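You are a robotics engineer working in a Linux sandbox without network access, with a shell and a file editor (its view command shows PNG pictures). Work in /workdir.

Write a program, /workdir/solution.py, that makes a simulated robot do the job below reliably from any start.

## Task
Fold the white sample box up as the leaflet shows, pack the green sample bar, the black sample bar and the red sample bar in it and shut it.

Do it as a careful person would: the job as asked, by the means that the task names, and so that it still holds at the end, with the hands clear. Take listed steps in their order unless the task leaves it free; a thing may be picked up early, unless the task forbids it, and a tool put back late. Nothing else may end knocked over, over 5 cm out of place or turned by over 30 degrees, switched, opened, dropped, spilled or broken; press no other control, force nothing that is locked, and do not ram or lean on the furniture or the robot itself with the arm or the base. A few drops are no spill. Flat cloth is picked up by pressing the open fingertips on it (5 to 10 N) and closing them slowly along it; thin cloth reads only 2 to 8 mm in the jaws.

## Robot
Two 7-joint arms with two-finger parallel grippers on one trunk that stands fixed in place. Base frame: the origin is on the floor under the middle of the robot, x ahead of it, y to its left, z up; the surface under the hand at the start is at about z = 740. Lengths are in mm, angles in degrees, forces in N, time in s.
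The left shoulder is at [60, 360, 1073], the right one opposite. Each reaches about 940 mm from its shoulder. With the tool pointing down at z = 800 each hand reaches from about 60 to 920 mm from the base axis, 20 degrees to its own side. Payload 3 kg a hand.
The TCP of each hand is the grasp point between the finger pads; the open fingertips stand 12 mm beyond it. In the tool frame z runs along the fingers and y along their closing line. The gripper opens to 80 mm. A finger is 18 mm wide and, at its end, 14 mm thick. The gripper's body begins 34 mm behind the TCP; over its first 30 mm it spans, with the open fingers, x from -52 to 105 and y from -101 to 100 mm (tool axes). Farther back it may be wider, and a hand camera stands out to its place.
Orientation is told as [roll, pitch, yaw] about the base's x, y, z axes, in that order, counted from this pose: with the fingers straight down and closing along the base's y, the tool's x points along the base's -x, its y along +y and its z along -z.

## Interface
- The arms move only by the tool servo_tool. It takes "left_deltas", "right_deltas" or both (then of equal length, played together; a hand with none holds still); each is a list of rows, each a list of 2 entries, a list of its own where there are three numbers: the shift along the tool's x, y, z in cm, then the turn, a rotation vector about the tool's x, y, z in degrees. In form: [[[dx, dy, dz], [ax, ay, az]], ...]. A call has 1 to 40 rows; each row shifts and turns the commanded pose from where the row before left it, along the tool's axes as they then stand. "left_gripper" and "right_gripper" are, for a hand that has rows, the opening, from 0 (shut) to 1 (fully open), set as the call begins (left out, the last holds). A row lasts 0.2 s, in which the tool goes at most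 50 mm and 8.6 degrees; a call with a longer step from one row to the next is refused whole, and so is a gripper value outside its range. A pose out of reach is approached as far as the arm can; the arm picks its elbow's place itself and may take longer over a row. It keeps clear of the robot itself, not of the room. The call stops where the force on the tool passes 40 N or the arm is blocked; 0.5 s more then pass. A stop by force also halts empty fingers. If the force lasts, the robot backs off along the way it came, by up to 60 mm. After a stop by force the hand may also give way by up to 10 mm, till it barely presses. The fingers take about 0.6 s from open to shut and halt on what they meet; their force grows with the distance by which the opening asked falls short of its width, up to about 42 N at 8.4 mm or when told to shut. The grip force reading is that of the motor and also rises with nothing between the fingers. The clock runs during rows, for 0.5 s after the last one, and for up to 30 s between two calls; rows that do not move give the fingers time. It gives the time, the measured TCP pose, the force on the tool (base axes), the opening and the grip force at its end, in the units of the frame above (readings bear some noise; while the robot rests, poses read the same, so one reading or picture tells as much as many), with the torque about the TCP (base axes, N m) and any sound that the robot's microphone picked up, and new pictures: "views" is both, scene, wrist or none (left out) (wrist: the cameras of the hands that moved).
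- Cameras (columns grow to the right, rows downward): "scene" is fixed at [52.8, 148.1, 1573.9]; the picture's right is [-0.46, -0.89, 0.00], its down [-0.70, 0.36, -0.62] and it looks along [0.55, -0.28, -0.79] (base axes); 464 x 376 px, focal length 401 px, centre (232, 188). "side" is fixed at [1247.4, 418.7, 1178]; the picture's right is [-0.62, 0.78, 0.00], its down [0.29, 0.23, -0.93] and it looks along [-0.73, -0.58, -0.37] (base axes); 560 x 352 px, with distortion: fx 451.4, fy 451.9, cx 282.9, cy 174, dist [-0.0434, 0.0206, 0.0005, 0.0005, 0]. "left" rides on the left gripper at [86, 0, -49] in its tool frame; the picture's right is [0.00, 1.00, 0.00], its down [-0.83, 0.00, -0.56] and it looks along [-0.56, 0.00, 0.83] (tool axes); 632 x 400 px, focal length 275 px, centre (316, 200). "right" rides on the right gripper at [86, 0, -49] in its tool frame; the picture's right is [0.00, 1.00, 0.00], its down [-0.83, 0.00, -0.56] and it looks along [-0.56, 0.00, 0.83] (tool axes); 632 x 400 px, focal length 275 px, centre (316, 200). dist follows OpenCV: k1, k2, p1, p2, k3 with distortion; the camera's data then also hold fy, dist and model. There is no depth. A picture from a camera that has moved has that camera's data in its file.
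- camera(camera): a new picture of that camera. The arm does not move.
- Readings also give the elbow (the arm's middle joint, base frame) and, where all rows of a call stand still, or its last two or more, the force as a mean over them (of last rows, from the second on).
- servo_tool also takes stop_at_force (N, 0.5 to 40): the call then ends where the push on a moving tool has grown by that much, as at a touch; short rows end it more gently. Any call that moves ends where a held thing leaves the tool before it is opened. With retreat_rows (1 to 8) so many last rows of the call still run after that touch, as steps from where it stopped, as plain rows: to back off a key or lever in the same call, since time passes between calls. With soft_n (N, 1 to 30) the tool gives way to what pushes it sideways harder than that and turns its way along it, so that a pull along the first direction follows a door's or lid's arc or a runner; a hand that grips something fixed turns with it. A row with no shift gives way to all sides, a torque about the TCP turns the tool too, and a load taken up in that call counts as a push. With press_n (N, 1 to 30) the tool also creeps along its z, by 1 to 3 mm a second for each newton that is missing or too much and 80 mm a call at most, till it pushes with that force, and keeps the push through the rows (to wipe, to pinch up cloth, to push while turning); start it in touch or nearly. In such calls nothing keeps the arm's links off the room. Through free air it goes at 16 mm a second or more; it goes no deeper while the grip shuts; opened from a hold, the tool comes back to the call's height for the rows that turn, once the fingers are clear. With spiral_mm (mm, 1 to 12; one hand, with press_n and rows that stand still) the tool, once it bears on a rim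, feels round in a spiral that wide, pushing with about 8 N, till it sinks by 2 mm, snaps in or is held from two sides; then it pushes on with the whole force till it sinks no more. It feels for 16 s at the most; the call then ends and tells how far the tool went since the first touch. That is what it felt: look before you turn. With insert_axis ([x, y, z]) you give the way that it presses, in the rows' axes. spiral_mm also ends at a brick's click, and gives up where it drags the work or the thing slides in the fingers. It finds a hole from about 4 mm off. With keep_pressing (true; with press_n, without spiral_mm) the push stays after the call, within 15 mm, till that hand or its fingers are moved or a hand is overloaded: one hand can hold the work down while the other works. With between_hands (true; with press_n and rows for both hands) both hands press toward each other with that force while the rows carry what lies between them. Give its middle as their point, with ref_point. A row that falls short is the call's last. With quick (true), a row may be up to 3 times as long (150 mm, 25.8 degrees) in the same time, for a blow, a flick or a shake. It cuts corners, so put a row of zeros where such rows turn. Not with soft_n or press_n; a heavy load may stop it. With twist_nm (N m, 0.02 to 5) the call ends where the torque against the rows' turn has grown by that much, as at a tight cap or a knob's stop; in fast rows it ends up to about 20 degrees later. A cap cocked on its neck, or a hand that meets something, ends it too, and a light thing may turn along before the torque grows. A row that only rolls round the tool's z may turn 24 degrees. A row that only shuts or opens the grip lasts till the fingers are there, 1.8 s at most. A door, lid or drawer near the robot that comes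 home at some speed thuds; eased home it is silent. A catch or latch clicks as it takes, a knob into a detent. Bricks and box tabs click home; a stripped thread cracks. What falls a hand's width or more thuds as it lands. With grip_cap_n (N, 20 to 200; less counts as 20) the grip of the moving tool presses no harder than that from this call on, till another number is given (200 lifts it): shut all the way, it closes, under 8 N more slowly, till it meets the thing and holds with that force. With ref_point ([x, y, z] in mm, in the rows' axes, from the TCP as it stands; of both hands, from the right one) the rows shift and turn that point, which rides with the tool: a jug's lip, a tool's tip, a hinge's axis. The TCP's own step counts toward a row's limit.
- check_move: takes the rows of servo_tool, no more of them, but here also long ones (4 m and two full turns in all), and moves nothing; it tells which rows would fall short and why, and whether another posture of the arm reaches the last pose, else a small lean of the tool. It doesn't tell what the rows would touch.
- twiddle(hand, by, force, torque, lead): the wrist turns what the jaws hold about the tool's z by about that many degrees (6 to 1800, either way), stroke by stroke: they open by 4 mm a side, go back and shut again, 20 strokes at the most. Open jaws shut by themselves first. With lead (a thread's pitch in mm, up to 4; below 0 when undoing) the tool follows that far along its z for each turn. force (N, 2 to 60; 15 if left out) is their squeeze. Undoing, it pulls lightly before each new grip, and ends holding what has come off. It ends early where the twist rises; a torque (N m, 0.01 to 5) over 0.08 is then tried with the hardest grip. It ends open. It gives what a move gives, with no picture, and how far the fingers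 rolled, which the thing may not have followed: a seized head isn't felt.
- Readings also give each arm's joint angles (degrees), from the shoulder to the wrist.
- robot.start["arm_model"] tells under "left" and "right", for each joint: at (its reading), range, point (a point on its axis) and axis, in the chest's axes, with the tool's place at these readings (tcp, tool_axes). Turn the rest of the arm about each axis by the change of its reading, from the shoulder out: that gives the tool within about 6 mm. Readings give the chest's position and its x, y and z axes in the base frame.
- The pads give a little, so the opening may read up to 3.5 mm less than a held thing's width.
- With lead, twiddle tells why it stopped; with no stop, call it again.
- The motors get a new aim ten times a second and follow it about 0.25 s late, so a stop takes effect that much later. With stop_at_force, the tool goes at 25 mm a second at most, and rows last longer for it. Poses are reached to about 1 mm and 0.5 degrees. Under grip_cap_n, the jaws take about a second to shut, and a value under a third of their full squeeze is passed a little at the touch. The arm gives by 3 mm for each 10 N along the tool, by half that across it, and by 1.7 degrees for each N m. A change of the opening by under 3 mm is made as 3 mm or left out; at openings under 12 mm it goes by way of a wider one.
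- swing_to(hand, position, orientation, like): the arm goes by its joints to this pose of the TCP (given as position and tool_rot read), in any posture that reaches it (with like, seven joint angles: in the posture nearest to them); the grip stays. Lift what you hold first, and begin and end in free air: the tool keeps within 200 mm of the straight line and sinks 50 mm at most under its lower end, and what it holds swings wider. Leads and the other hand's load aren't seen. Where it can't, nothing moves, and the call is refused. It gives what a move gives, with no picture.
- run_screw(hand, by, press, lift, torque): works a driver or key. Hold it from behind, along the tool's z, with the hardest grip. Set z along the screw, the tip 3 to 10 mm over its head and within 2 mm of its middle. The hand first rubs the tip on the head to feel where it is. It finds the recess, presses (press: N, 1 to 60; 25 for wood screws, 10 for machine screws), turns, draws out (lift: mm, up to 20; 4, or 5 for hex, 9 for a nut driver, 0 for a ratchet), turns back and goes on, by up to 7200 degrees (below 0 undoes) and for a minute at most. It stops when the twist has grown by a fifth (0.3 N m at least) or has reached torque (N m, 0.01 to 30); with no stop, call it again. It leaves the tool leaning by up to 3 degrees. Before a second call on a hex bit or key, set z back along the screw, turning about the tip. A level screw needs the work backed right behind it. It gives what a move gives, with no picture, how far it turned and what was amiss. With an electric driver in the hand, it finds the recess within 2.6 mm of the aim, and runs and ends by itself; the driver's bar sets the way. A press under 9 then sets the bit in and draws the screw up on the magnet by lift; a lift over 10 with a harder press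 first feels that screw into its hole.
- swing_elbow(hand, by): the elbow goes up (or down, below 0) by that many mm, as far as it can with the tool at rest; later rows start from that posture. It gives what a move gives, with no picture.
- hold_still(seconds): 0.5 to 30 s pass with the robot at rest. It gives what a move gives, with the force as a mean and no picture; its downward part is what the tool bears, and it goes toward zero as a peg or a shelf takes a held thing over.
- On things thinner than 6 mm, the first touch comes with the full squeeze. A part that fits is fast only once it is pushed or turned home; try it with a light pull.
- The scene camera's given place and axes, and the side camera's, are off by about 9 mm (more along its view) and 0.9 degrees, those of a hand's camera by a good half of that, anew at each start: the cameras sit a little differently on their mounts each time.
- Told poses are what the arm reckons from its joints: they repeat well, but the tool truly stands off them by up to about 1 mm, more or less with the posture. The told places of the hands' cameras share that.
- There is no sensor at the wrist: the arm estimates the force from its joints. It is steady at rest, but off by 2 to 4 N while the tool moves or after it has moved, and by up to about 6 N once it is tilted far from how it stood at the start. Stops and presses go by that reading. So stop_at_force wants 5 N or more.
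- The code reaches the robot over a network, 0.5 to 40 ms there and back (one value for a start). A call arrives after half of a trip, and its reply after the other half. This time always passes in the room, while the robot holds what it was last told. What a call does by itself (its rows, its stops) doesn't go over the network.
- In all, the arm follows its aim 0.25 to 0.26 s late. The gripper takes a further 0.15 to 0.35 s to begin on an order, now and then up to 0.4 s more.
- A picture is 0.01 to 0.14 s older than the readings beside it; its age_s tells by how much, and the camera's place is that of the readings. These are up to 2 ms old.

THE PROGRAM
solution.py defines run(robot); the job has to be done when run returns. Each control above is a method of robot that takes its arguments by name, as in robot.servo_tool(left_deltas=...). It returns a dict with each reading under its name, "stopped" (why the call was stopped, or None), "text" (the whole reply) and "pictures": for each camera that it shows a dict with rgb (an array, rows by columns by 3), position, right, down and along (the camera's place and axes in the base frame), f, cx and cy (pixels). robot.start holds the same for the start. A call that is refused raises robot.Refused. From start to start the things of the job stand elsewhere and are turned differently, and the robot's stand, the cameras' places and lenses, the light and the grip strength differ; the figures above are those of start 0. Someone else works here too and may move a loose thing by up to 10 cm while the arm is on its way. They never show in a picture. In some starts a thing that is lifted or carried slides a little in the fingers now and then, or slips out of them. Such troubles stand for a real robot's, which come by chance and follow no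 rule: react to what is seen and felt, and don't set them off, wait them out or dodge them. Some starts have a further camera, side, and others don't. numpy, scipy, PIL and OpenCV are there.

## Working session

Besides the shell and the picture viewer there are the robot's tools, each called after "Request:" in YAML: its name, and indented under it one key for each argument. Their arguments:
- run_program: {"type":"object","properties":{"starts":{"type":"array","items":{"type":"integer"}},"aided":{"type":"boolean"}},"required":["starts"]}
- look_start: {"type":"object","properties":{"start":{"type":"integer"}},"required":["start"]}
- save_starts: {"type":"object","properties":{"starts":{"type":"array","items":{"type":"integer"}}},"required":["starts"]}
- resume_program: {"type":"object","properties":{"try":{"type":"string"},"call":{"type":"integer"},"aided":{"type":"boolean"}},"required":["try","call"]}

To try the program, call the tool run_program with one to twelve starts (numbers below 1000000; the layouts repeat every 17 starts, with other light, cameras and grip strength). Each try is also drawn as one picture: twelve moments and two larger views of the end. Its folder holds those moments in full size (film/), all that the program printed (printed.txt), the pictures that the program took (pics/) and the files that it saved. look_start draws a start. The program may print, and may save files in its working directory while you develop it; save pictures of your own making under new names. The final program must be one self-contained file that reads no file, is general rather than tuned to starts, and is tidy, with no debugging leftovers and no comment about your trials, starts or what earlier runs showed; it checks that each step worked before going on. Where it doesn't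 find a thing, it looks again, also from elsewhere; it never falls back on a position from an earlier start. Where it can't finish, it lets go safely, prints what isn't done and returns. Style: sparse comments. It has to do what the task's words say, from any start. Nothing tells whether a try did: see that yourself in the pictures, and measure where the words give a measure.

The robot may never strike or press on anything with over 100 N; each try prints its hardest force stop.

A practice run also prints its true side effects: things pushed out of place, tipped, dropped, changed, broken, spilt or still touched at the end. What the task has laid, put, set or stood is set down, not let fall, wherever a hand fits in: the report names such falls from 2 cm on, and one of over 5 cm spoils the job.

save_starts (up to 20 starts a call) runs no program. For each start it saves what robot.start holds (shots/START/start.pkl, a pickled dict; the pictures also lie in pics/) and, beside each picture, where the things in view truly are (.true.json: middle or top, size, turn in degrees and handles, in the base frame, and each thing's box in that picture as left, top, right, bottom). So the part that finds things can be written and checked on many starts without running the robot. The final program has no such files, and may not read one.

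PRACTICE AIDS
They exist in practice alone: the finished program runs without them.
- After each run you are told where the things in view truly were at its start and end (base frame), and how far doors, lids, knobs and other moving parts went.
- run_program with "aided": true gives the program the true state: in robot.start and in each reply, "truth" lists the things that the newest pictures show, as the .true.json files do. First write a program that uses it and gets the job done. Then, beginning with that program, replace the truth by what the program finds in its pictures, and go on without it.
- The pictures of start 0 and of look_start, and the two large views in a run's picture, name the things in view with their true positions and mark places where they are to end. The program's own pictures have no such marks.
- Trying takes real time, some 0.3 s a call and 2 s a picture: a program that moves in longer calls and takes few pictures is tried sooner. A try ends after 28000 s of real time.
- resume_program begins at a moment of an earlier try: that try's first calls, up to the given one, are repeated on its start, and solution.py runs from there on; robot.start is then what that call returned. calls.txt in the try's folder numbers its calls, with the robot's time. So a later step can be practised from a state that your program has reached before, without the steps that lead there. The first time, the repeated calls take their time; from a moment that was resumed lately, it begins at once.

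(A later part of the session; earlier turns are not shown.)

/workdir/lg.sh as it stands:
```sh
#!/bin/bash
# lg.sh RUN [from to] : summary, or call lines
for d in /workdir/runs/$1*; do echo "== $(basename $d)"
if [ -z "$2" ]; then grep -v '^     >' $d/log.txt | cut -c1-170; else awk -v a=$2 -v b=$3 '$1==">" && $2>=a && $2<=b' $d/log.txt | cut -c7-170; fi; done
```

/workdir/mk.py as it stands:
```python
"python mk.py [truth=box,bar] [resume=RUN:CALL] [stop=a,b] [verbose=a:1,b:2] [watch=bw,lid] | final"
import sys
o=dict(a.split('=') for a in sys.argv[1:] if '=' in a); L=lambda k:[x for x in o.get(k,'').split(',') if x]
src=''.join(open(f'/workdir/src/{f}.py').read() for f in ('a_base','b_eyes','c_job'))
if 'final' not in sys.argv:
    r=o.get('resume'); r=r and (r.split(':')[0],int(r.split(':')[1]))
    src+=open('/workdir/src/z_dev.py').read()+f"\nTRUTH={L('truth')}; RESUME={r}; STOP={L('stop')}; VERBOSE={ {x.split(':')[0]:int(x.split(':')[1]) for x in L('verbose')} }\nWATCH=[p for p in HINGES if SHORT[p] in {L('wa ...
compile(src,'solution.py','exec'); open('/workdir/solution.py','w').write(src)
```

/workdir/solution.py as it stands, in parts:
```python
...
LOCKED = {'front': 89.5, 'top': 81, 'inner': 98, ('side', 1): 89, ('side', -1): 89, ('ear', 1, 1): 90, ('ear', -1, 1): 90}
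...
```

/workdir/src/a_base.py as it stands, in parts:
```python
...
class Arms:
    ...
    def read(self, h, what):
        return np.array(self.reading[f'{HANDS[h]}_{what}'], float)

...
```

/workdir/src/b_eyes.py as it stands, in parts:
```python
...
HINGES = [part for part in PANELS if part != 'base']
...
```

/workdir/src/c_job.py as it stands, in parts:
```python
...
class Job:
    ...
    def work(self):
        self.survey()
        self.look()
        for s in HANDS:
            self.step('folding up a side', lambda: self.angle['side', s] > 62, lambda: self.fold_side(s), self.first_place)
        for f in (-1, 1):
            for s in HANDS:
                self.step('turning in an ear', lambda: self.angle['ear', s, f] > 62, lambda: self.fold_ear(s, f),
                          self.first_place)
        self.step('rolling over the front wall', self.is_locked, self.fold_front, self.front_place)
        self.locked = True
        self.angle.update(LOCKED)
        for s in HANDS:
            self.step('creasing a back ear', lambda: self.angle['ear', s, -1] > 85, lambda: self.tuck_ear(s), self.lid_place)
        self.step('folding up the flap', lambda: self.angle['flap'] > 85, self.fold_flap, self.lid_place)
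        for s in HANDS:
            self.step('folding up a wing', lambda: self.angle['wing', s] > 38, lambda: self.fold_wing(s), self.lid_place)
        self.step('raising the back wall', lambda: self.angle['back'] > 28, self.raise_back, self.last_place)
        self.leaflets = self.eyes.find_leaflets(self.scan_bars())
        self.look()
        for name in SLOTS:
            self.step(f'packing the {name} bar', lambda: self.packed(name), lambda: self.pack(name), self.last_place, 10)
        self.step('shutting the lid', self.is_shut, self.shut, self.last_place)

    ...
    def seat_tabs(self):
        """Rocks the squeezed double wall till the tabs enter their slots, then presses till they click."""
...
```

```bash
cd /workdir && cat src/b_eyes.py
```

```text
def mirrored(half):
    return half + [(u, -v) for u, v in half[::-1]]


def strip(u0, u1, v):
    return mirrored([(u0, v), (u1, v)])


# Each panel of the flat blank: parent, a point on its crease, the way it extends, its outline.
PANELS = {
    'base': (None, None, None, strip(-BASE_U, BASE_U, BASE_V)),
    'front': ('base', (BASE_U, 0), 0, strip(BASE_U, 120, 96.5)),
    'top': ('front', (120, 0), 0, strip(120, 126.5, 94)),
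    'inner': ('top', (126.5, 0), 0, mirrored([(126.5, 94), (168, 91.5)])),
    'back': ('base', (-BASE_U, 0), 180, strip(-BASE_U, -120, 96.5)),
    'lid': ('back', (-120, 0), 180, strip(-120, -262.5, LID_V)),
    'flap': ('lid', (-262.5, 0), 180, mirrored([(-262.5, 88.5), (-299, 77)])),
}
for _s in HANDS:
    for _part, _parent, _crease, _heading, _shape in (
            (('side', _s), 'base', (0, BASE_V), 90, [(-74, 96.5), (74, 96.5), (74, 140), (-74, 140)]),
            (('ear', _s, 1), ('side', _s), (74, 0), 0, [(74, 99), (129.5, 99), (129.5, 128.5), (109, 138.5), (74, 138.5)]),
            (('ear', _s, -1), ('side', _s), (-74, 0), 180, [(-74, 99), (-124.5, 99), (-124.5, 128.5), (-104, 138.5), (-74, 138.5)]),
            (('wing', _s), 'lid', (0, LID_V), 90,
             [(-124, 92), (-130, 104), (-142, 115.5), (-163, 127.5), (-244, 128), (-259, 92)])):
        PANELS[_part] = (_parent, (_crease[0], _s * _crease[1]), _s * _heading, [(u, _s * v) for u, v in _shape])
HINGES = [part for part in PANELS if part != 'base']
SWING = {'side': 115, 'ear': 125, 'front': 100, 'top': 110, 'inner': 115, 'back': 95, 'lid': 100, 'flap': 125, 'wing': 100}


def soft(x, zero, one):
    return np.clip((x - zero) / (one - zero), 0, 1)


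def grid(xs, ys):
    return np.array([(x, y) for x in xs for y in ys], float)


def around(value, span, step):
    return np.arange(value - span, value + span + step / 2, step)


def slab(outline, height):
    """The lower and the upper face of a flat piece, with six corners each."""
    outline = list(outline) + [outline[-1]] * (6 - len(outline))
    return np.array([[(u, v, z) for u, v in outline] for z in (0, height)], float)


def rim(slabs, is_cut, spacing):
    """Points along the outlines of slabs: rows of slab, corner, share of the way to the next, cut or creased."""
    rows = []
    for k, (face, _) in enumerate(slabs):
        for i in range(6):
            ends = face[[i, (i + 1) % 6], :2]
            n = int(np.linalg.norm(ends[1] - ends[0]) / spacing)
            rows += [(k, i, (j + 0.5) / n, is_cut(k, ends)) for j in range(n)]
    return [np.array(column) for column in zip(*rows)]


def is_cut_edge(k, ends):
    part = list(PANELS)[k]
    creases = [PANELS[hinge][1:3] for hinge in HINGES if part in (hinge, PANELS[hinge][0])]
    return not any(np.abs((ends - point) @ cs(heading)).max() < 1 for point, heading in creases)


BLANK = np.array([slab(panel[3], CARD) for panel in PANELS.values()])
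BLANK_RIM = rim(BLANK, is_cut_edge, 5)
BRICK = slab(strip(-BAR[0] / 2, BAR[0] / 2, BAR[1] / 2), BAR[2])[:, :4].reshape(8, 3)
HALO = (BRICK - 9 * UP) * (1 + 10 / BAR) + 9 * UP
PAGE = slab([(-211, 0), (211, 0), (211, -302), (-211, -302)], 1)[None]
PAGE_RIM = rim(PAGE, lambda k, ends: True, 6)
LEAFLET = PAGE @ rx(-60).T + 3 * UP


def folded(angle):
    """The blank's panels in the box frame, folded by these hinge angles."""
    placed = {'base': (np.eye(3), np.zeros(3))}
    for part in HINGES:
        parent, crease, heading, _ = PANELS[part]
        turn, point = rz(heading) @ ry(-angle[part]) @ rz(-heading), vec(*crease, CARD / 2)
        axes, origin = placed[parent]
        placed[part] = axes @ turn, origin + axes @ (point - turn @ point)
    return np.array([flat @ axes.T + origin for flat, (axes, origin) in zip(BLANK, placed.values())])


def differ(angle, other):
    return max(abs(angle[part] - other[part]) for part in HINGES)


class Camera:
    def __init__(self):
        self.mount = np.zeros(6)  # shift and turn from its told place
        self.wood = vec(-0.16, -0.33, -0.57)  # log colour of the wood against white card
        self.white = np.log(vec(190, 190, 190))


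class Picture:
    """One view of a hand camera, with its colours taken relative to the table's wood."""

    ROWS = 268  # the fingers show below this row

    def __init__(self, shot, camera):
        self.camera = camera
        self.position = np.array(shot['position'], float)
        self.axes = np.stack([shot['right'], shot['down'], shot['along']], 1)
        self.lens = vec(shot['f'], shot.get('fy', shot['f'])), vec(shot['cx'], shot['cy']) - 0.5
        self.dist = shot.get('dist')
        self.settle()
        log = np.log(np.asarray(shot['rgb'])[:self.ROWS].astype(np.float32) + 4)
        warm, mid = log[..., 0] - log[..., 2], log[..., 1] - log[..., 2]
        wood = (warm > 0.25) & (mid > 0.35 * warm) & (mid < 0.8 * warm) & (log[..., 0] > 4.2)
        if wood.sum() > 3000:
            camera.white = np.median(log[wood], 0) - camera.wood
        self.colour = cv2.GaussianBlur(log - camera.white.astype(np.float32), (0, 0), 0.8)
        red, green, blue = np.moveaxis(self.colour, -1, 0)
        self.light, self.warm, self.green = (red + green + blue) / 3, red - blue, green - (red + blue) / 2
        self.tones = np.dstack([self.light, -2.5 * self.warm])
        self.wood = (soft(self.warm, 0.15, 0.3) * soft(self.warm, 0.75, 0.6) * soft(self.green, -0.07, -0.02)
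                     * soft(self.green, 0.16, 0.1) * soft(self.light, -1.4, -1.1))
        grey = soft(np.abs(self.warm) + np.abs(self.green), 0.3, 0.17)
        self.card = (grey * (soft(self.light, -0.6, -0.3) - 0.3 * soft(self.light, -0.9, -1.3))
                     - (1 - grey) * (0.3 + 0.7 * soft(self.light, -0.95, -0.6)))
        self.glare = grey * soft(self.light, -0.9, -0.6)
        self.marble = {'green': soft(self.green, 0.13, 0.22) * soft(np.abs(self.warm + 0.2), 0.45, 0.3),
                       'black': soft(np.abs(self.green), 0.16, 0.1) * soft(self.light, -0.55, -0.75) * soft(self.light + 5 * self.warm, -0.85, -1.2),
                       'red': soft(self.green, -0.09, -0.18) * soft(self.warm, 0.15, 0.3)}

    def settle(self):
        """Applies the camera's offset on its mount."""
        self.eye = self.position + self.axes @ self.camera.mount[:3]
        self.eye_axes = self.axes @ about(self.camera.mount[3:])

    def project(self, points):
        local = (points - self.eye) @ self.eye_axes
        xy = local[..., :2] / np.maximum(local[..., 2:], 20)
        if self.dist is not None:
            k1, k2, _, _, k3 = self.dist
            r2 = np.minimum((xy ** 2).sum(-1, keepdims=True), 2.5)
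            xy = xy * (1 + r2 * (k1 + r2 * (k2 + r2 * k3)))
        return xy * self.lens[0] + self.lens[1]

    def sees(self, pixels, margin=0):
        return ((pixels >= margin) & (pixels <= np.array(self.light.shape[::-1]) - 1 - margin)).all(-1)

    def pick(self, image, pixels):
        """Nearest pixel values; 0 outside the picture."""
        index = np.clip(np.rint(pixels), 0, np.array(image.shape[1::-1]) - 1).astype(int)
        return image[index[..., 1], index[..., 0]] * self.sees(pixels)

    def cover(self, solids):
        """The mask of the pixels that these convex solids cover."""
        mask = np.zeros(self.light.shape, np.uint8)
        for pixels in self.project(np.asarray(solids)):
            cv2.fillConvexPoly(mask, cv2.convexHull(np.rint(pixels.reshape(-1, 2) * 8).astype(np.int32)), 1, shift=3)
        return mask > 0

    def sharpness(self, solid):
        """How much of a convex solid's outline lies on an edge."""
        hull = cv2.convexHull(self.project(solid).astype(np.float32))[:, 0]
        sides = np.roll(hull, -1, 0) - hull
        lengths = np.linalg.norm(sides, axis=1)
        points = hull[:, None] + sides[:, None] * np.linspace(0.05, 0.95, 12)[:, None]
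        normal = (sides @ [[0, -2], [2, 0]] / lengths[:, None])[:, None]
        inner, outer = (cv2.remap(self.colour, (points + d).astype(np.float32), None, cv2.INTER_LINEAR,
                                  borderMode=cv2.BORDER_REPLICATE) for d in (-normal, normal))
        return np.average(soft(np.linalg.norm(inner - outer, axis=-1), 0.2, 0.7).mean(1), weights=lengths)


class Edges:
    """The points on the outlines of card faces at which a picture should show an edge."""

    def __init__(self, picture, slabs, rim):
        owner, corner, t, cut = rim
        across = slabs[:, 1, 0] - slabs[:, 0, 0]
        upper = ((picture.eye - slabs[:, 0, 0]) * across).sum(1) > 0
        faces = slabs[np.arange(len(slabs)), upper.astype(int)]
        facing = across * np.where(upper, 1, -1)[:, None] / np.linalg.norm(across, axis=1, keepdims=True)
        sides = np.roll(faces, -1, 1) - faces
        outward = np.cross(sides, facing[:, None])
        outward *= np.sign(((faces - faces.mean(1, keepdims=True)) * outward).sum(-1, keepdims=True))
        outward /= np.linalg.norm(outward, axis=-1, keepdims=True) + 1e-9
        points = faces[owner, corner] + sides[owner, corner] * t[:, None]
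        pixels = picture.project(points)
        along = picture.project(points + 0.01 * sides[owner, corner]) - pixels
        normal = along @ [[0, -1], [1, 0]] / (np.linalg.norm(along, axis=1, keepdims=True) + 1e-9)
        normal *= np.sign(((picture.project(points + outward[owner, corner]) - pixels) * normal).sum(1, keepdims=True))

        # Where each line of sight crosses each face's plane, and how far inside its outline.
        rays = points - picture.eye
        slope = rays @ facing.T
        depth = ((faces[:, 0] - picture.eye) * facing).sum(1) / np.where(np.abs(slope) < 1e-6, 1e-6, slope)
        beyond = (((picture.eye - faces) * outward).sum(-1)
                  + depth[..., None] * (rays @ outward.reshape(-1, 3).T).reshape(len(rays), -1, 6))
        inside = np.where(outward.any(-1), beyond, -np.inf).max(-1) < np.where(cut, 2.5, -1)[:, None]
        inside[np.arange(len(owner)), owner] = False
        hidden = (inside & (depth > 0) & (depth < 0.996)).any(1)
        backed = picture.pick(picture.cover(faces), pixels + 2.5 * normal)
        brown = cut & ((rays * outward[owner, corner]).sum(1) < -0.45 * np.linalg.norm(rays, axis=1))
        shown = ~hidden & picture.sees(pixels, 3)

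        # A cut edge shows as a brown strip; with card behind it, its far side is an edge too.
        near, far = np.flatnonzero(shown & (brown | ~backed)), np.flatnonzero(shown & brown & backed)
        keep = np.r_[near, far]
        self.picture, self.normal, self.cut = picture, np.r_[normal[near], -normal[far]], cut[keep]
        self.at = owner[keep], np.r_[upper[owner[near]], ~upper[owner[far]]].astype(int), corner[keep], t[keep, None]

    def pixels(self, slabs):
        owner, face, corner, t = self.at
        return self.picture.project(slabs[owner, face, corner] * (1 - t) + slabs[owner, face, (corner + 1) % 6] * t)

    def contrast(self, slabs, reach):
        """How much lighter or greyer it is inside than outside, at whole pixel offsets up to `reach`."""
        at = self.pixels(slabs)[:, None] + self.normal[:, None] * np.arange(-reach - 1, reach + 2)[:, None]
        if not len(at):
            return np.zeros((0, 2 * reach + 1))
        tones = cv2.remap(self.picture.tones, at.astype(np.float32), None, cv2.INTER_LINEAR, borderMode=cv2.BORDER_REPLICATE)
        return np.linalg.norm(np.maximum(tones[:, :-2] - tones[:, 2:], 0), axis=-1)

    def match(self, slabs, reach):
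        """Where the picture has its edge near each point, and how far that can be trusted."""
        contrast = self.contrast(slabs, reach + 1)
        offsets = np.arange(-reach, reach + 1)
        peak = (contrast[:, 1:-1] >= contrast[:, :-2]) & (contrast[:, 1:-1] >= contrast[:, 2:])
        strength = peak * np.minimum(contrast[:, 1:-1], 0.6)
        best = np.argmax(strength * (1 - 0.5 * np.abs(offsets) / reach), 1)
        rows = np.arange(len(best))
        low, mid, high = (contrast[rows, best + k] for k in range(3))
        offset = offsets[best] + np.clip(0.5 * (high - low) / np.maximum(2 * mid - low - high, 1e-3), -0.5, 0.5)
        trust = soft(strength[rows, best], 0.1, 0.45) * np.where(self.cut, 1, 0.5)
        return self.pixels(slabs) + self.normal * offset[:, None], trust


def refine(pictures, model, rim, values, spread, reaches):
    """Fits a model's outlines to the pictures' edges.

    `model` turns values into slabs; `spread` is how far each value is expected to be off.
    Returns the values and the share of the outline that lies on an edge.
    """
    values = expected = np.array(values, float)
    for reach in reaches:
        slabs = model(values)
        found = [(edges, *edges.match(slabs, reach)) for edges in (Edges(picture, slabs, rim) for picture in pictures)]
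        trust = np.concatenate([weight for _, _, weight in found])
        if len(trust) < 20:
            return values, 0.0

        def misses(values):
            slabs = model(values)
            return np.concatenate([((edges.pixels(slabs) - target) * edges.normal).sum(1) for edges, target, _ in found])

        def residuals(x):
            miss, scale = misses(expected + spread * x), 0.25 * reach + 0.2
            return np.r_[trust * scale * np.sign(miss) * np.sqrt(np.log1p((miss / scale) ** 2)), 0.5 * x]

        values = expected + spread * least_squares(residuals, (values - expected) / spread, max_nfev=12, ftol=1e-4).x
    return values, np.mean((np.abs(misses(values)) < 1.3) & (trust > 0.1))


def search(pictures, terms, places, yaws):
    """Scores frames on a grid; `terms` pair points of the frame with a map of each picture.

    Returns the frames at the best places, best first.
    """
    if not len(places):
        return []
    places = np.c_[places, np.zeros(len(places))]
    scores = np.zeros((len(yaws), len(places)))
    for points, of in terms:
        maps = [cv2.GaussianBlur(of(picture).astype(np.float32), (0, 0), 1.2) for picture in pictures]
        for i, yaw in enumerate(yaws):
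            world = Frame(0, 0, yaw).world(points) + places[:, None]
            scores[i] += sum(picture.pick(image, picture.project(world)).mean(1) for picture, image in zip(pictures, maps))
    best, left = [], scores.max(0)
    while len(best) < 4 and np.isfinite(left).any():
        k = left.argmax()
        best.append(Frame(*places[k, :2], yaws[scores[:, k].argmax()]))
        left[np.linalg.norm(places - places[k], axis=1) < 35] = -np.inf
    return best


def climb(score, values, steps, shrinks):
    """Raises a score by changing one value at a time, in ever smaller steps."""
    values, best = np.array(values, float), score(values)
    for step in [np.diag(steps) / 2 ** k for k in range(shrinks)]:
        for _ in range(12):
            before = best
            for change in [*step, *-step]:
                better = score(values + change)
                if better > best:
                    values, best = values + change, better
            if best == before:
                break
    return values, best


class BoxFit:
    """Fits the box's place and hinge angles to a pair of pictures."""

    def __init__(self, pictures, bars, expected):
        self.pictures, self.expected = pictures, expected
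        bricks = np.reshape([bar.world(BRICK) for bar in bars], (-1, 8, 3))
        self.bases = [np.where(picture.cover(bricks), -picture.card, picture.card) for picture in pictures]

    def area(self, slabs):
        """How well the colours agree: card where the box is, but for the bars that lie in view on its base."""
        total = 0
        for picture, base in zip(self.pictures, self.bases):
            others = picture.cover(slabs[1:])
            total += picture.card[others].sum() + base[picture.cover(slabs[:1]) & ~others].sum()
        return total

    def score(self, box, angle):
        slabs = box.world(folded(angle))
        contrast = np.vstack([Edges(picture, slabs, BLANK_RIM).contrast(slabs, 1) for picture in self.pictures])
        lines = soft((contrast * (0.8, 1, 0.8)).max(1), 0.05, 0.35) - 0.4
        surprise = sum(min(abs(angle[part] - self.expected[part]) / 25, 1) for part in HINGES)
        return self.area(slabs) / 60 + lines.sum() - 12 * surprise

    def place(self, box, angle):
        slabs = folded(angle)
        values, _ = climb(lambda p: self.area(Frame(*p).world(slabs)), (*box.xy, box.yaw), (8, 8, 3), 3)
        frames = [self.settle(frame, angle, [], (5, 3))[0] for frame in (box, Frame(*values))]
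        return max(frames, key=lambda frame: self.score(frame, angle))

    def settle(self, box, angle, parts, reaches):
        def angles(values):
            return {**angle, **dict(zip(parts, values[3:]))}

        values, share = refine(self.pictures, lambda p: Frame(*p[:3]).world(folded(angles(p))), BLANK_RIM,
                               [*box.xy, box.yaw] + [angle[part] for part in parts], np.r_[9, 9, 3, [2.5] * len(parts)], reaches)
        return Frame(*values[:3]), angles(values), share

    def swing(self, box, angle, part):
        def turned(values):
            return max(({**angle, part: a} for a in values), key=lambda other: self.score(box, other))

        most = SWING[part if isinstance(part, str) else part[0]]
        coarse = turned([angle[part], *range(0, most + 1, 5)])[part]
        return turned(np.clip(around(coarse, 3, 1.5), 0, most))

    def fit(self, box, angle, parts):
        box = self.place(box, angle)
        for _ in range(2):
            start = angle
            for part in parts:
                angle = self.swing(box, angle, part)
            if differ(angle, start) < 10:
                break
            box = self.place(box, angle)
        box, angle, share = self.settle(box, angle, parts, (3, 2))
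        return self.score(box, angle), share, box, angle


class Bar(Frame):
    """The frame of a bar's underside; xy is under its middle, and z is 0 when it lies on the table."""

    def __init__(self, x, y, yaw, z=0.0, roll=0.0, pitch=0.0):
        super().__init__(x, y, yaw, z)
        self.values = vec(x, y, yaw, z, roll, pitch)
        self.axes = self.axes @ ry(pitch) @ rx(roll)
        self.origin = self.origin + BAR[2] / 2 * (UP - self.axes[:, 2])
        self.level = z < 9 and max(abs(roll), abs(pitch)) < 8


class BarFit:
    """Fits a bar of one colour to the pictures in which it lies in full view."""

    def __init__(self, pictures, name, guess):
        self.views = [(picture, np.dstack([picture.marble[name], picture.wood, picture.glare]).astype(np.float32))
                      for picture in pictures if picture.sees(picture.project(guess.world(BRICK[4:])), -2).all()]

    def cues(self, bar):
        """The shares of its colour, of wood and of glare on the bar's top and round it, and its outline's sharpness."""
        rows = []
        for picture, maps in self.views:
            top, body, halo = (picture.cover([bar.world(solid)]) for solid in (BRICK[4:], BRICK, HALO))
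            rows.append([*cv2.mean(maps, top.view(np.uint8))[:3], *cv2.mean(maps, (halo & ~body).view(np.uint8))[:3],
                         picture.sharpness(bar.world(BRICK))])
        return np.mean(rows, 0)

    def fit(self, guess, steps):
        free = np.flatnonzero(steps)

        def bar(values):
            full = guess.values.copy()
            full[free] = values
            return Bar(*full)

        def score(values):
            return self.cues(bar(values)) @ (1, -1, 0, -0.6, 0.6, 0, 0.6) - np.abs(bar(values).values[4:]).max() // 50

        values, best = climb(score, guess.values[free], np.take(steps, free), 4)
        return best, bar(values)

    def best(self, guess):
        """The fitted bar and a rating from 0 to 1. Its height and tilt need two views."""
        if not self.views:
            return 0, None
        if len(self.views) == 1:
            _, bar = self.fit(guess, (4, 4, 6, 0, 0, 0))
        else:
            score, bar = self.fit(Bar(*guess.values[:4]), (4, 4, 6, 4, 0, 0))
            if bar.z > 7:
                starts = [Bar(*bar.values[:4], *tilt) for tilt in ((0, 25), (0, -25), (25, 0), (-25, 0))]
                tilted = max((self.fit(start, (4, 4, 6, 4, 8, 8)) for start in starts), key=lambda fit: fit[0])
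                bar = tilted[1] if tilted[0] > score + 0.03 else bar
            else:
                _, bar = self.fit(Bar(*bar.values[:3]), (1, 1, 2, 0, 0, 0))
        return self.cues(bar) @ (0.6, -0.6, 0.2, -0.6, 0, 0, 0.4) - 0.1 * (not bar.level), bar


class Eyes:
    def __init__(self, robot):
        self.robot = robot
        self.cameras = {h: Camera() for h in HANDS}

    def picture(self, h):
        return Picture(self.robot.camera(camera=HANDS[h])['pictures'][HANDS[h]], self.cameras[h])

    @staticmethod
    def box_terms(angle):
        faces = folded(angle)[:, 1]
        inside = (0.8 * faces + 0.2 * faces.mean(1, keepdims=True)).reshape(-1, 3)
        ring = np.unique([(*(corner[:2] + d), 0) for corner in faces.reshape(-1, 3)
                          for d in ((18, 0), (-18, 0), (0, 18), (0, -18))], axis=0)
        hulls = [cv2.convexHull(face[:, :2].astype(np.float32)) for face in faces]
        clear = [max(cv2.pointPolygonTest(hull, tuple(p[:2]), True) for hull in hulls) < -12 for p in ring]
        return [(inside, lambda picture: picture.card), (ring[clear], lambda picture: -picture.card)]

    def find_box(self, pictures, angle, places, yaws):
        terms = self.box_terms(angle)
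        box = search(pictures, terms, places, yaws)[0]
        return search(pictures, terms, box.xy + grid(around(0, 24, 6), around(0, 24, 6)), around(box.yaw, 10, 2))[0]

    def calibrate(self, pictures, box):
        """Finds how the cameras sit on their mounts and how they show white, from several views of the flat blank."""
        def model(values):
            self.cameras[1].mount, self.cameras[-1].mount = values[3:9], values[9:]
            for picture in pictures:
                picture.settle()
            return Frame(*values[:3]).world(BLANK)

        values, share = refine(pictures, model, BLANK_RIM, np.r_[box.xy, box.yaw, np.zeros(12)],
                               np.r_[20, 20, 5, [4, 4, 9, 0.5, 0.5, 0.5] * 2], (16, 12, 9, 6, 3, 2))
        model(values)
        self.share = share
        if share < 0.7:
            return None
        box = Frame(*values[:3])
        for camera in self.cameras.values():
            tint = np.median(np.vstack([picture.colour[picture.cover(box.world(BLANK))]
                                        for picture in pictures if picture.camera is camera]), 0)
            camera.wood -= tint - tint.mean()
        return box

    def read_box(self, pictures, box, likely, parts, bars):
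        """The box's frame and the angles of these hinges, or None; `likely` lists sets of angles, the expected first."""
        fitter = BoxFit(pictures, bars, likely[0])
        guesses = [angle for k, angle in enumerate(likely) if all(differ(angle, other) > 20 for other in likely[:k])]
        fits = [fitter.fit(box, angle, parts) for angle in guesses]
        if max(share for _, share, _, _ in fits) < 0.7:
            near = box.xy + grid(around(0, 140, 20), around(0, 140, 20))
            fits += [fitter.fit(self.find_box(pictures, angle, near, around(box.yaw, 48, 8)), angle, parts) for angle in guesses]
        _, share, box, angle = max(fits, key=lambda fit: fit[0])
        self.share = share
        return (box, angle) if share > 0.6 else None

    @staticmethod
    def table_edge(pictures, point, across, along):
        """The outermost place where the wood ends; a view from outside also shows the table's side."""
        found = []
        for picture in pictures:
            inner, outer = (picture.project(np.array([[(*point(a + d, b), TABLE) for b in along] for a in across], float))
                            for d in np.array([-1, 1]) * (across[1] - across[0]) * 2)
            step = (picture.pick(picture.wood, inner) - picture.pick(picture.wood, outer)) * picture.sees(inner) * picture.sees(outer)
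            score = np.convolve(step.mean(1), np.ones(5) / 5, 'same')
            if score.max() > 0.25:
                found.append(score.argmax())
        return across[int(np.percentile(found, 30))] if found else None

    def table_edges(self, pictures):
        left = self.table_edge(pictures, lambda y, x: (x, y), range(-100, 300, 2), range(300, 850, 10))
        if left is None:
            return None, None
        return left, self.table_edge(pictures, lambda x, y: (x, y), range(400, 100, -2), range(left - 300, left, 10))

    @staticmethod
    def find_leaflets(pictures):
        """The leaflets on either side of the bars; each frame lies under the middle of one's lower edge."""
        leaflets = []
        for end, xs in ((1, range(600, 900, 6)), (-1, range(800, 1100, 6))):
            page = [(x, 9) for x in range(-120, 0, 14)] + [(-7, z) for z in (20, 35, 50, 70, 90)]
            table = [(x, 10) for x in range(-120, 20, 14)] + [(14, y) for y in (0, -10, -20)]
            terms = [(np.array([(end * x, -0.58 * z, z + 3) for x, z in page]), lambda picture: picture.card),
                     (np.array([(end * x, y, 0) for x, y in table]), lambda picture: -picture.card)]
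            corner = search(pictures, terms, grid(xs, range(-560, -150, 6)), range(-20, 21, 4))[0]
            values, share = refine(pictures, lambda p: Frame(*p).world(LEAFLET), PAGE_RIM,
                                   (*corner.world((-211 * end, 0, 0))[:2], corner.yaw), vec(9, 9, 3), (6, 3, 2))
            Eyes.log = getattr(Eyes, 'log', []) + [(Frame(*values).world((211 * end, 0, 0))[:2], round(values[2]), round(share, 2))]
            if share > 0.3:
                leaflets.append(Frame(*values))
        return leaflets

    @staticmethod
    def find_bar(pictures, name, places, known):
        """The bar of this colour, where it was known to be or at one of the places, or None."""
        height = np.full(len(places), TABLE + BAR[2])
        places = places[np.max([p.pick(p.marble[name], p.project(np.c_[places, height])) for p in pictures], 0) > 0.5]
        top = np.c_[grid((-38, -30, -10, 10, 30, 38), (-15, 0, 15)), np.full(18, BAR[2])]
        ring = np.c_[np.r_[grid((-30, 0, 30), (-33, 33)), grid((-56, 56), (-10, 10))], np.full(10, 12)]
        terms = [(top, lambda p: p.marble[name] - p.wood), (ring, lambda p: -0.6 * p.marble[name])]
        guesses = [Bar(*frame.xy, frame.yaw) for frame in search(pictures, terms, places, range(0, 180, 10))]
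        fits = [(0.5, None)] + [BarFit(pictures, name, guess).best(guess) for guess in guesses]
        if known is not None:
            rating, bar = BarFit(pictures, name, known).best(known)
            fits.append((rating + 0.1 * (bar is not None and np.linalg.norm(bar.xy - known.xy) < 8), bar))
        Eyes.fits = fits[1:]
        return max(fits, key=lambda fit: fit[0])[1]
```

```bash
cd /workdir && ./lg.sh 043_start3 | head -40; python mk.py resume=043_start3:149 stop=creasing; ls runs | tail -12
```

```text
== 043_start3
   bar error 13 black [-4. -1.  0. -2.] [812.0, -158.0, 749.0] 0
16 23s survey 0 (585,-228,-35)   
25 42s up a side 0 (515,-113,-8)   
33 57s up a side 0 (502,-101,-3) lf=3  
51 100s up a side 1 (503,-102,-3) s+=77  cpu8
67 146s up a side 1 (505,-101,-3) s-=79  
80 185s in an ear 1 (506,-101,-3) be+=78 ERR s+-8 
93 226s in an ear 1 (506,-101,-3) be-=80  cpu9
   ! 96 stopped in row 3 (right hand): the force on the tool passed its limit 
      left [627.  -2. 864.] [ 41.  36. -10. 100.  14.  44.  20.] [ 0. -0. -0.] [ 1. -2. -0.]
      right [ 306. -113.  756.] [  24.   24.   31.  155.   73.   -8. -109.] [ 0. -1.  1.] [ 1. -2.  1.]
turning in an ear: stopped in row 3 (right hand): the force on the tool passed its limit at 52 N (the readings are from after the stop); the commanded pose is now the mea
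105 253s in an ear 1 (507,-101,-3)   
   ! 108 stopped in row 3 (right hand): the force on the tool passed its limit 
      left [314. -71. 757.] [ 50.  29.  10. 139.  15.   4. -49.] [ 0. -0.  0.] [ 3. -0. -1.]
      right [ 538. -109.  757.] [ 25.  32.   3. 129.  26.  15. -84.] [-1.  1. -1.] [-1. -3.  1.]
turning in an ear: stopped in row 3 (right hand): the force on the tool passed its limit at 40 N (the readings are from after the stop); the commanded pose is now the mea
117 270s in an ear 1 (507,-101,-3)   
125 284s in an ear 1 (502,-95,-1)   
137 318s in an ear 2 (501,-95,-1) fe+=81  cpu8
149 357s in an ear 1 (501,-96,-1) fe-=80  cpu8
190 435s the front wall 1 (505,-96,-1) fw=41 wt=51 iw=60 s+=82 s-=82 ERR wt+22 iw+40 fe++19 fe-+6 cpu11
NOT DONE locking the tabs the box is lost from sight
042_start12
042_start15
042_start16
042_start3
043_start12
043_start15
043_start16
043_start3
044_start10
045_start10
046_start16
047_start16
```

Request:
resume_program:
  try: "043_start3"
  call: 149
  aided: true

```text
start 3: the program ran to its end; ended at 467 s after 48 calls; force stops 2, the hardest at 52 N; side effects: none; picture: runs/048_start3/film.png
truly, at the start (base frame, mm): white sample box middle [585.0, -228.0, 741.0], turned 55.0 degrees; green sample bar middle [790.0, -53.0, 749.0], turned -70.0 degrees; white sample box inside top [583.0, -227.0, 743.0], turned 55.0 degrees; black sample bar middle [812.0, -158.0, 749.0], turned 30.0 degrees; red sample bar middle [776.0, -380.0, 749.0], turned 96.0 degrees; sample box leaflet middle [499.0, -542.0, 873.0], turned 178.0 degrees; white sample box left side middle [517.0, -325.0, 741.0], turned to 0.0 degrees (shut 90.0, open 0.0); white sample box left front ear middle [599.0, -382.0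, 741.0], turned to -0.0 degrees (shut 90.0, open 0.0); white sample box left back ear middle [437.0, -269.0, 741.0], turned to 0.0 degrees (shut 90.0, open 0.0); white sample box left lid wing middle [364.0, -206.0, 741.0], turned to 0.0 degrees (shut 90.0, open 0.0); white sample box right lid wing middle [487.0, -28.0, 741.0], turned to 0.0 degrees (shut 90.0, open 0.0); white sample box front wall middle [665.0, -284.0, 741.0], turned to -0.0 degrees (shut 90.0, open 0.0); white sample box back wall middle [504.0, -172.0, 741.0], turned to -0.0 degrees (shut 90.0, open 0.0); white sample box wall top middle [686.0, -299.0, 741.0], turned to -0.0 degrees (shut 90.0, open 0.0); white sample box inner wall middle [706.0, -312.0, 741.0], turned to 0.0 degrees (shut 90.0, open 0.0); white sample box right back ear middle [572.0, -76.0, 741.0], turned to 0.0 degrees (shut 90.0, open 0.0)
truly, at the end (base frame, mm): white sample box middle [504.0, -96.0, 742.0], turned 89.0 degrees; green sample bar middle [790.0, -53.0, 749.0], turned -70.0 degrees; white sample box inside top [502.0, -96.0, 743.0], turned 89.0 degrees; black sample bar middle [812.0, -158.0, 749.0], turned 30.0 degrees; red sample bar middle [776.0, -380.0, 749.0], turned 96.0 degrees; white sample box wall top middle [577.0, -97.0, 785.0], turned to 80.6 degrees (shut 90.0, open 0.0); white sample box right side middle [505.0, 1.0, 763.0], turned to 88.6 degrees (shut 90.0, open 0.0); white sample box left side middle [502.0, -193.0, 763.0], turned to 88.6 degrees (shut 90.0, open 0.0); white sample box left front ear middle [576.0, -167.0, 764.0], turned to 89.5 degrees (shut 90.0, open 0.0); white sample box right front ear middle [578.0, -27.0, 764.0], turned to 89.5 degrees (shut 90.0, open 0.0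); white sample box inner wall middle [573.0, -97.0, 765.0], turned to 98.3 degrees (shut 90.0, open 0.0); white sample box front wall middle [580.0, -97.0, 763.0], turned to 89.4 degrees (shut 90.0, open 0.0); white sample box right back ear middle [427.0, -21.0, 763.0], turned to 78.0 degrees (shut 90.0, open 0.0); white sample box left back ear middle [425.0, -168.0, 763.0], turned to 79.3 degrees (shut 90.0, open 0.0); sample box leaflet middle [499.0, -542.0, 873.0], turned 178.0 degrees; white sample box back wall middle [405.0, -94.0, 742.0], turned to -0.0 degrees (shut 90.0, open 0.0)
truly, parts that move: white sample box left side turns from 90 (shut) to 0 (open) degrees: 0 at the start, 0 to 135.2 on the way, 88.6 at the end; white sample box left front ear turns from 90 (shut) to 0 (open) degrees: -0 at the start, -1.8 to 138 on the way, 89.5 at the end; white sample box left back ear turns from 90 (shut) to 0 (open) degrees: 0 at the start, -1.8 to 137.2 on the way, 79.3 at the end; white sample box left lid wing turns from 90 (shut) to 0 (open) degrees: 0 at the start, 0 to 0.1 on the way, 0.1 at the end; white sample box right lid wing turns from 90 (shut) to 0 (open) degrees: 0 at the start, 0 to 0.1 on the way, 0.1 at the end; white sample box front wall turns from 90 (shut) to 0 (open) degrees: -0 at the start, -1.2 to 90 on the way, 89.4 at the end; white sample box back wall turns from 90 (shut) to 0 (open) degrees: -0 at the start, -0.7 to 0.3 on the way, -0 at the end; white sample box wall top turns from 90 (shut) to 0 (open) degrees: -0 at the start, -0 to 97.7 on the way, 80.6 at the end
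NOT DONE rolling over the front wall dev stop
```

```bash
cd /workdir && ./lg.sh 048; ./lg.sh 048 150 200
```

```text
== 048_start3
152 359s survey 0 (501,-96,-1) lf=4 s+=74 fe+=81 be+=78 s-=76 fe-=80 be-=80  
197 467s the front wall 1 (504,-96,-1) fw=89 wt=81 iw=98 s+=89 fe+=90 s-=89 fe-=90 ERR wt+23 iw-10 fe--8 cpu83
NOT DONE rolling over the front wall dev stop
== 048_start3
 150 view L[-52. 134. 280.] F[1. 0. 0.] g0 R[ -48. -136. 280.] F[-0. 1. -0.] g14
 153 hold_down L[188. 15. 94.] F[ 1. 0. -1.] g0 R[-42. -39. 105.] F[-1. -1. 0.] g0
 154 hold_down L[188. 15. 95.] F[ 1. -0. 1.] g0 R[-42. -13. 12.] F[-1. -0. 0.] g0
 155 hold_down L[188. 15. 95.] F[ 1. -0. 1.] g0 R[-41. -13. 6.] F[-2. -2. 10.] g0
 156 hold_down L[188. 15. 95.] F[ 1. -0. 1.] g0 R[-41. -13. 6.] F[-2. -1. 18.] g0
 157 hold_down L[188. 15. 95.] F[ 1. -0. 1.] g0 R[-41. -13. 6.] F[-2. -1. 21.] g0
 158 lift_edge L[188. 15. 45.] F[1. 1. 1.] g0 R[-41. -13. 6.] F[-1. -1. 20.] g0
 159 lift_edge L[188. 14. 5.] F[ 0. 1. -0.] g0 R[-41. -13. 6.] F[-2. -1. 21.] g0
 160 lift_edge L[189. 14. 0.] F[2. 0. 3.] g0 R[-41. -13. 6.] F[-2. -1. 21.] g0
 161 lift_edge L[188. 15. 1.] F[ 2. 1. -0.] g0 R[-41. -13. 6.] F[-2. -1. 21.] g0
 162 lift_edge L[182. 15. 1.] F[2. 1. 1.] g0 R[-41. -13. 6.] F[-2. -1. 21.] g0
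 163 lift_edge L[180. 15. 1.] F[5. 1. 4.] g0 R[-41. -13. 6.] F[-2. -1. 21.] g0
 164 lift_edge L[180. 16. 1.] F[12. -1. 2.] g0 R[-42. -13. 6.] F[-3. -1. 22.] g0
 165 lift_edge L[179. 17. 1.] F[13. 0. 2.] g0 R[-42. -13. 6.] F[-4. -1. 22.] g0
 166 lift_front L[118. 16. 70.] F[4. 2. 1.] g0 R[-43. -13. 6.] F[-6. -2. 22.] g0
 167 lift_front L[120. 16. 67.] F[3. 3. 2.] g38 R[-43. -13. 6.] F[-6. -2. 22.] g0
 168 lift_front L[61. 15. 44.] F[-1. 2. 9.] g39 R[-43. -13. 6.] F[-6. -1. 22.] g0
 169 fold_front L[62. 15. 48.] F[ 1. -0. 2.] g44 R[-43. -13. 6.] F[-6. -1. 22.] g0
 170 fold_front L[62. 15. 48.] F[-0. 1. 3.] g44 R[-100. -120. 110.] F[0. 1. 0.] g0
 171 fold_front L[60. 14. 46.] F[-0. -1. 6.] g40 R[-100. -120. 110.] F[0. 1. 1.] g0
 172 fold_front L[61. 14. 41.] F[-1. 0. 6.] g37 R[-100. -120. 110.] F[-0. 1. 0.] g0
 173 fold_front L[62. 14. 38.] F[-1. 1. 11.] g33 R[-100. -120. 110.] F[-1. 1. 1.] g0
 174 fold_front L[64. 14. 29.] F[-1. -1. 6.] g28 R[-100. -120. 110.] F[-1. 1. 1.] g0
 175 fold_front L[66. 14. 21.] F[-1. 0. 6.] g26 R[-100. -120. 110.] F[-1. 1. 1.] g0
 176 fold_front L[67. 15. 11.] F[3. 1. 5.] g26 R[-100. -120. 110.] F[-1. 1. 1.] g0
 177 fold_front L[68. 15. 10.] F[3. 1. 4.] g19 R[-100. -120. 110.] F[-1. 1. 1.] g0
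 178 fold_front L[70. 15. 10.] F[1. 1. 4.] g13 R[-100. -120. 110.] F[-1. 1. 0.] g0
 179 fold_front L[71. 15. 10.] F[-1. 0. 5.] g12 R[-100. -120. 110.] F[-1. 0. 0.] g0
 180 fold_front L[73. 15. 10.] F[-1. -1. 4.] g9 R[-100. -120. 110.] F[-1. 1. 0.] g0
 181 seat_tabs L[74. 15. 12.] F[ 1. 0. -0.] g30 R[-100. -120. 110.] F[-1. 0. 0.] g0
 182 seat_tabs L[74. 15. 12.] F[ 0. 0. -1.] g9 R[-100. -120. 110.] F[-1. 0. 0.] g0
 183 seat_tabs L[75. 14. 11.] F[-2. 3. 11.] g9 R[-100. -120. 110.] F[-1. 0. 1.] g0
 184 seat_tabs L[74. 15. 10.] F[ 2. -0. -1.] g34 R[-100. -120. 110.] F[-1. 0. 1.] g0
 185 seat_tabs L[62. 16. 89.] F[ 1. 0. -1.] g34 R[-100. -120. 110.] F[-1. 1. 1.] g0
 186 seat_tabs L[62. 15. 90.] F[ 2. 0. -1.] g0 R[-100. -120. 110.] F[-1. 0. 1.] g0
 187 seat_tabs L[63. 15. 52.] F[-0. 0. 0.] g0 R[-100. -120. 110.] F[-1. 0. 1.] g0
 188 seat_tabs L[63. 14. 47.] F[-1. 1. 5.] g0 R[-100. -120. 110.] F[-1. 0. 0.] g0
 189 seat_tabs L[63. 14. 45.] F[-2. 2. 11.] g0 R[-100. -120. 110.] F[-1. 1. 1.] g0 heard: click, click
 190 seat_tabs L[62. 16. 62.] F[ 2. -1. -1.] g0 R[ -99. -120. 110.] F[-1. -0. 1.] g0
 191 view L[-52. 135. 280.] F[ 1. 0. -1.] g0 R[ -48. -135. 280.] F[-1. 0. -0.] g0
 192 straighten L[-52. 134. 280.] F[ 0. 0. -0.] g0 R[ -48. -135. 281.] F[-2. 0. 0.] g0
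 195 view L[ 48. 136. 380.] F[ 0. 1. -1.] g0 R[ 52. -135. 380.] F[-2. -0. -1.] g0
```

```bash
cd /workdir && python - <<'P'
import re
p='src/b_eyes.py'; s=open(p).read()
s=s.replace("""    return max(abs(angle[part] - other[part]) for part in HINGES)
""","""    change = {part: angle[part] - other[part] for part in HINGES}
    change['inner'] += change.pop('top')  # the wall top is too narrow to be read by itself
    return max(map(abs, change.values()))
""")
open(p,'w').write(s)
p='src/c_job.py'; s=open(p).read()
s=s.replace("""        self.angle.update(LOCKED)
        self.seat_tabs()
""","""        self.angle.update(LOCKED)
        self.seat_tabs()
        if arms.clicks >= 2:
            self.mishaps = []
""")
open(p,'w').write(s)
P
python mk.py resume=043_start3:190 stop=creasing
```

```text
(no output)
```

Request:
resume_program:
  try: "043_start3"
  call: 190
  aided: true

```text
start 3: the program ran to its end; ended at 674 s after 91 calls; force stops 0; side effects: none; picture: runs/049_start3/film.png
truly, at the start (base frame, mm): white sample box middle [585.0, -228.0, 741.0], turned 55.0 degrees; green sample bar middle [790.0, -53.0, 749.0], turned -70.0 degrees; white sample box inside top [583.0, -227.0, 743.0], turned 55.0 degrees; black sample bar middle [812.0, -158.0, 749.0], turned 30.0 degrees; red sample bar middle [776.0, -380.0, 749.0], turned 96.0 degrees; sample box leaflet middle [499.0, -542.0, 873.0], turned 178.0 degrees; white sample box left side middle [517.0, -325.0, 741.0], turned to 0.0 degrees (shut 90.0, open 0.0); white sample box left front ear middle [599.0, -382.0, 741.0], turned to -0.0 degrees (shut 90.0, open 0.0); white sample box left back ear middle [437.0, -269.0, 741.0], turned to 0.0 degrees (shut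 90.0, open 0.0); white sample box left lid wing middle [364.0, -206.0, 741.0], turned to 0.0 degrees (shut 90.0, open 0.0); white sample box right lid wing middle [487.0, -28.0, 741.0], turned to 0.0 degrees (shut 90.0, open 0.0); white sample box front wall middle [665.0, -284.0, 741.0], turned to -0.0 degrees (shut 90.0, open 0.0); white sample box back wall middle [504.0, -172.0, 741.0], turned to -0.0 degrees (shut 90.0, open 0.0); white sample box wall top middle [686.0, -299.0, 741.0], turned to -0.0 degrees (shut 90.0, open 0.0); white sample box inner wall middle [706.0, -312.0, 741.0], turned to 0.0 degrees (shut 90.0, open 0.0); white sample box right back ear middle [572.0, -76.0, 741.0], turned to 0.0 degrees (shut 90.0, open 0.0)
truly, at the end (base frame, mm): white sample box middle [486.0, -105.0, 742.0], turned 89.0 degrees; green sample bar middle [790.0, -53.0, 749.0], turned -70.0 degrees; white sample box inside top [484.0, -105.0, 743.0], turned 89.0 degrees; black sample bar middle [812.0, -158.0, 749.0], turned 30.0 degrees; red sample bar middle [776.0, -380.0, 749.0], turned 96.0 degrees; white sample box left back ear middle [407.0, -180.0, 766.0], turned to 79.3 degrees (shut 90.0, open 0.0); white sample box left side middle [484.0, -205.0, 763.0], turned to 81.3 degrees (shut 90.0, open 0.0); white sample box right back ear middle [409.0, -27.0, 766.0], turned to 78.0 degrees (shut 90.0, open 0.0); white sample box right side middle [488.0, -5.0, 763.0], turned to 80.8 degrees (shut 90.0, open 0.0); white sample box left front ear middle [562.0, -180.0, 767.0], turned to 81.3 degrees (shut 90.0, open 0.0); white sample box inner wall middle [568.0, -107.0, 788.0], turned to 59.7 degrees (shut 90.0, open 0.0); white sample box right front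 ear middle [564.0, -33.0, 767.0], turned to 82.5 degrees (shut 90.0, open 0.0); white sample box wall top middle [589.0, -107.0, 778.0], turned to 50.9 degrees (shut 90.0, open 0.0); white sample box back wall middle [388.0, -103.0, 742.0], turned to -0.0 degrees (shut 90.0, open 0.0); white sample box left lid wing middle [290.0, -209.0, 742.0], turned to 0.1 degrees (shut 90.0, open 0.0); white sample box right lid wing middle [294.0, 7.0, 742.0], turned to 0.1 degrees (shut 90.0, open 0.0)
truly, parts that move: white sample box left side turns from 90 (shut) to 0 (open) degrees: 0 at the start, 0 to 90.6 on the way, 81.3 at the end; white sample box left front ear turns from 90 (shut) to 0 (open) degrees: -0 at the start, -0 to 114.8 on the way, 81.3 at the end; white sample box left back ear turns from 90 (shut) to 0 (open) degrees: 0 at the start, 0 to 79.6 on the way, 79.3 at the end; white sample box left lid wing turns from 90 (shut) to 0 (open) degrees: 0 at the start, 0 to 0.1 on the way, 0.1 at the end; white sample box right lid wing turns from 90 (shut) to 0 (open) degrees: 0 at the start, 0 to 0.1 on the way, 0.1 at the end; white sample box front wall turns from 90 (shut) to 0 (open) degrees: -0 at the start, -0 to 90.5 on the way, 51.1 at the end; white sample box back wall turns from 90 (shut) to 0 (open) degrees: -0 at the start, -0.7 to -0 on the way, -0 at the end; white sample box wall top turns from 90 (shut) to 0 (open) degrees: -0 at the start, -0 to 97.5 on the way, 50.9 at the end
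NOT DONE rolling over the front wall it did not work after several tries
```

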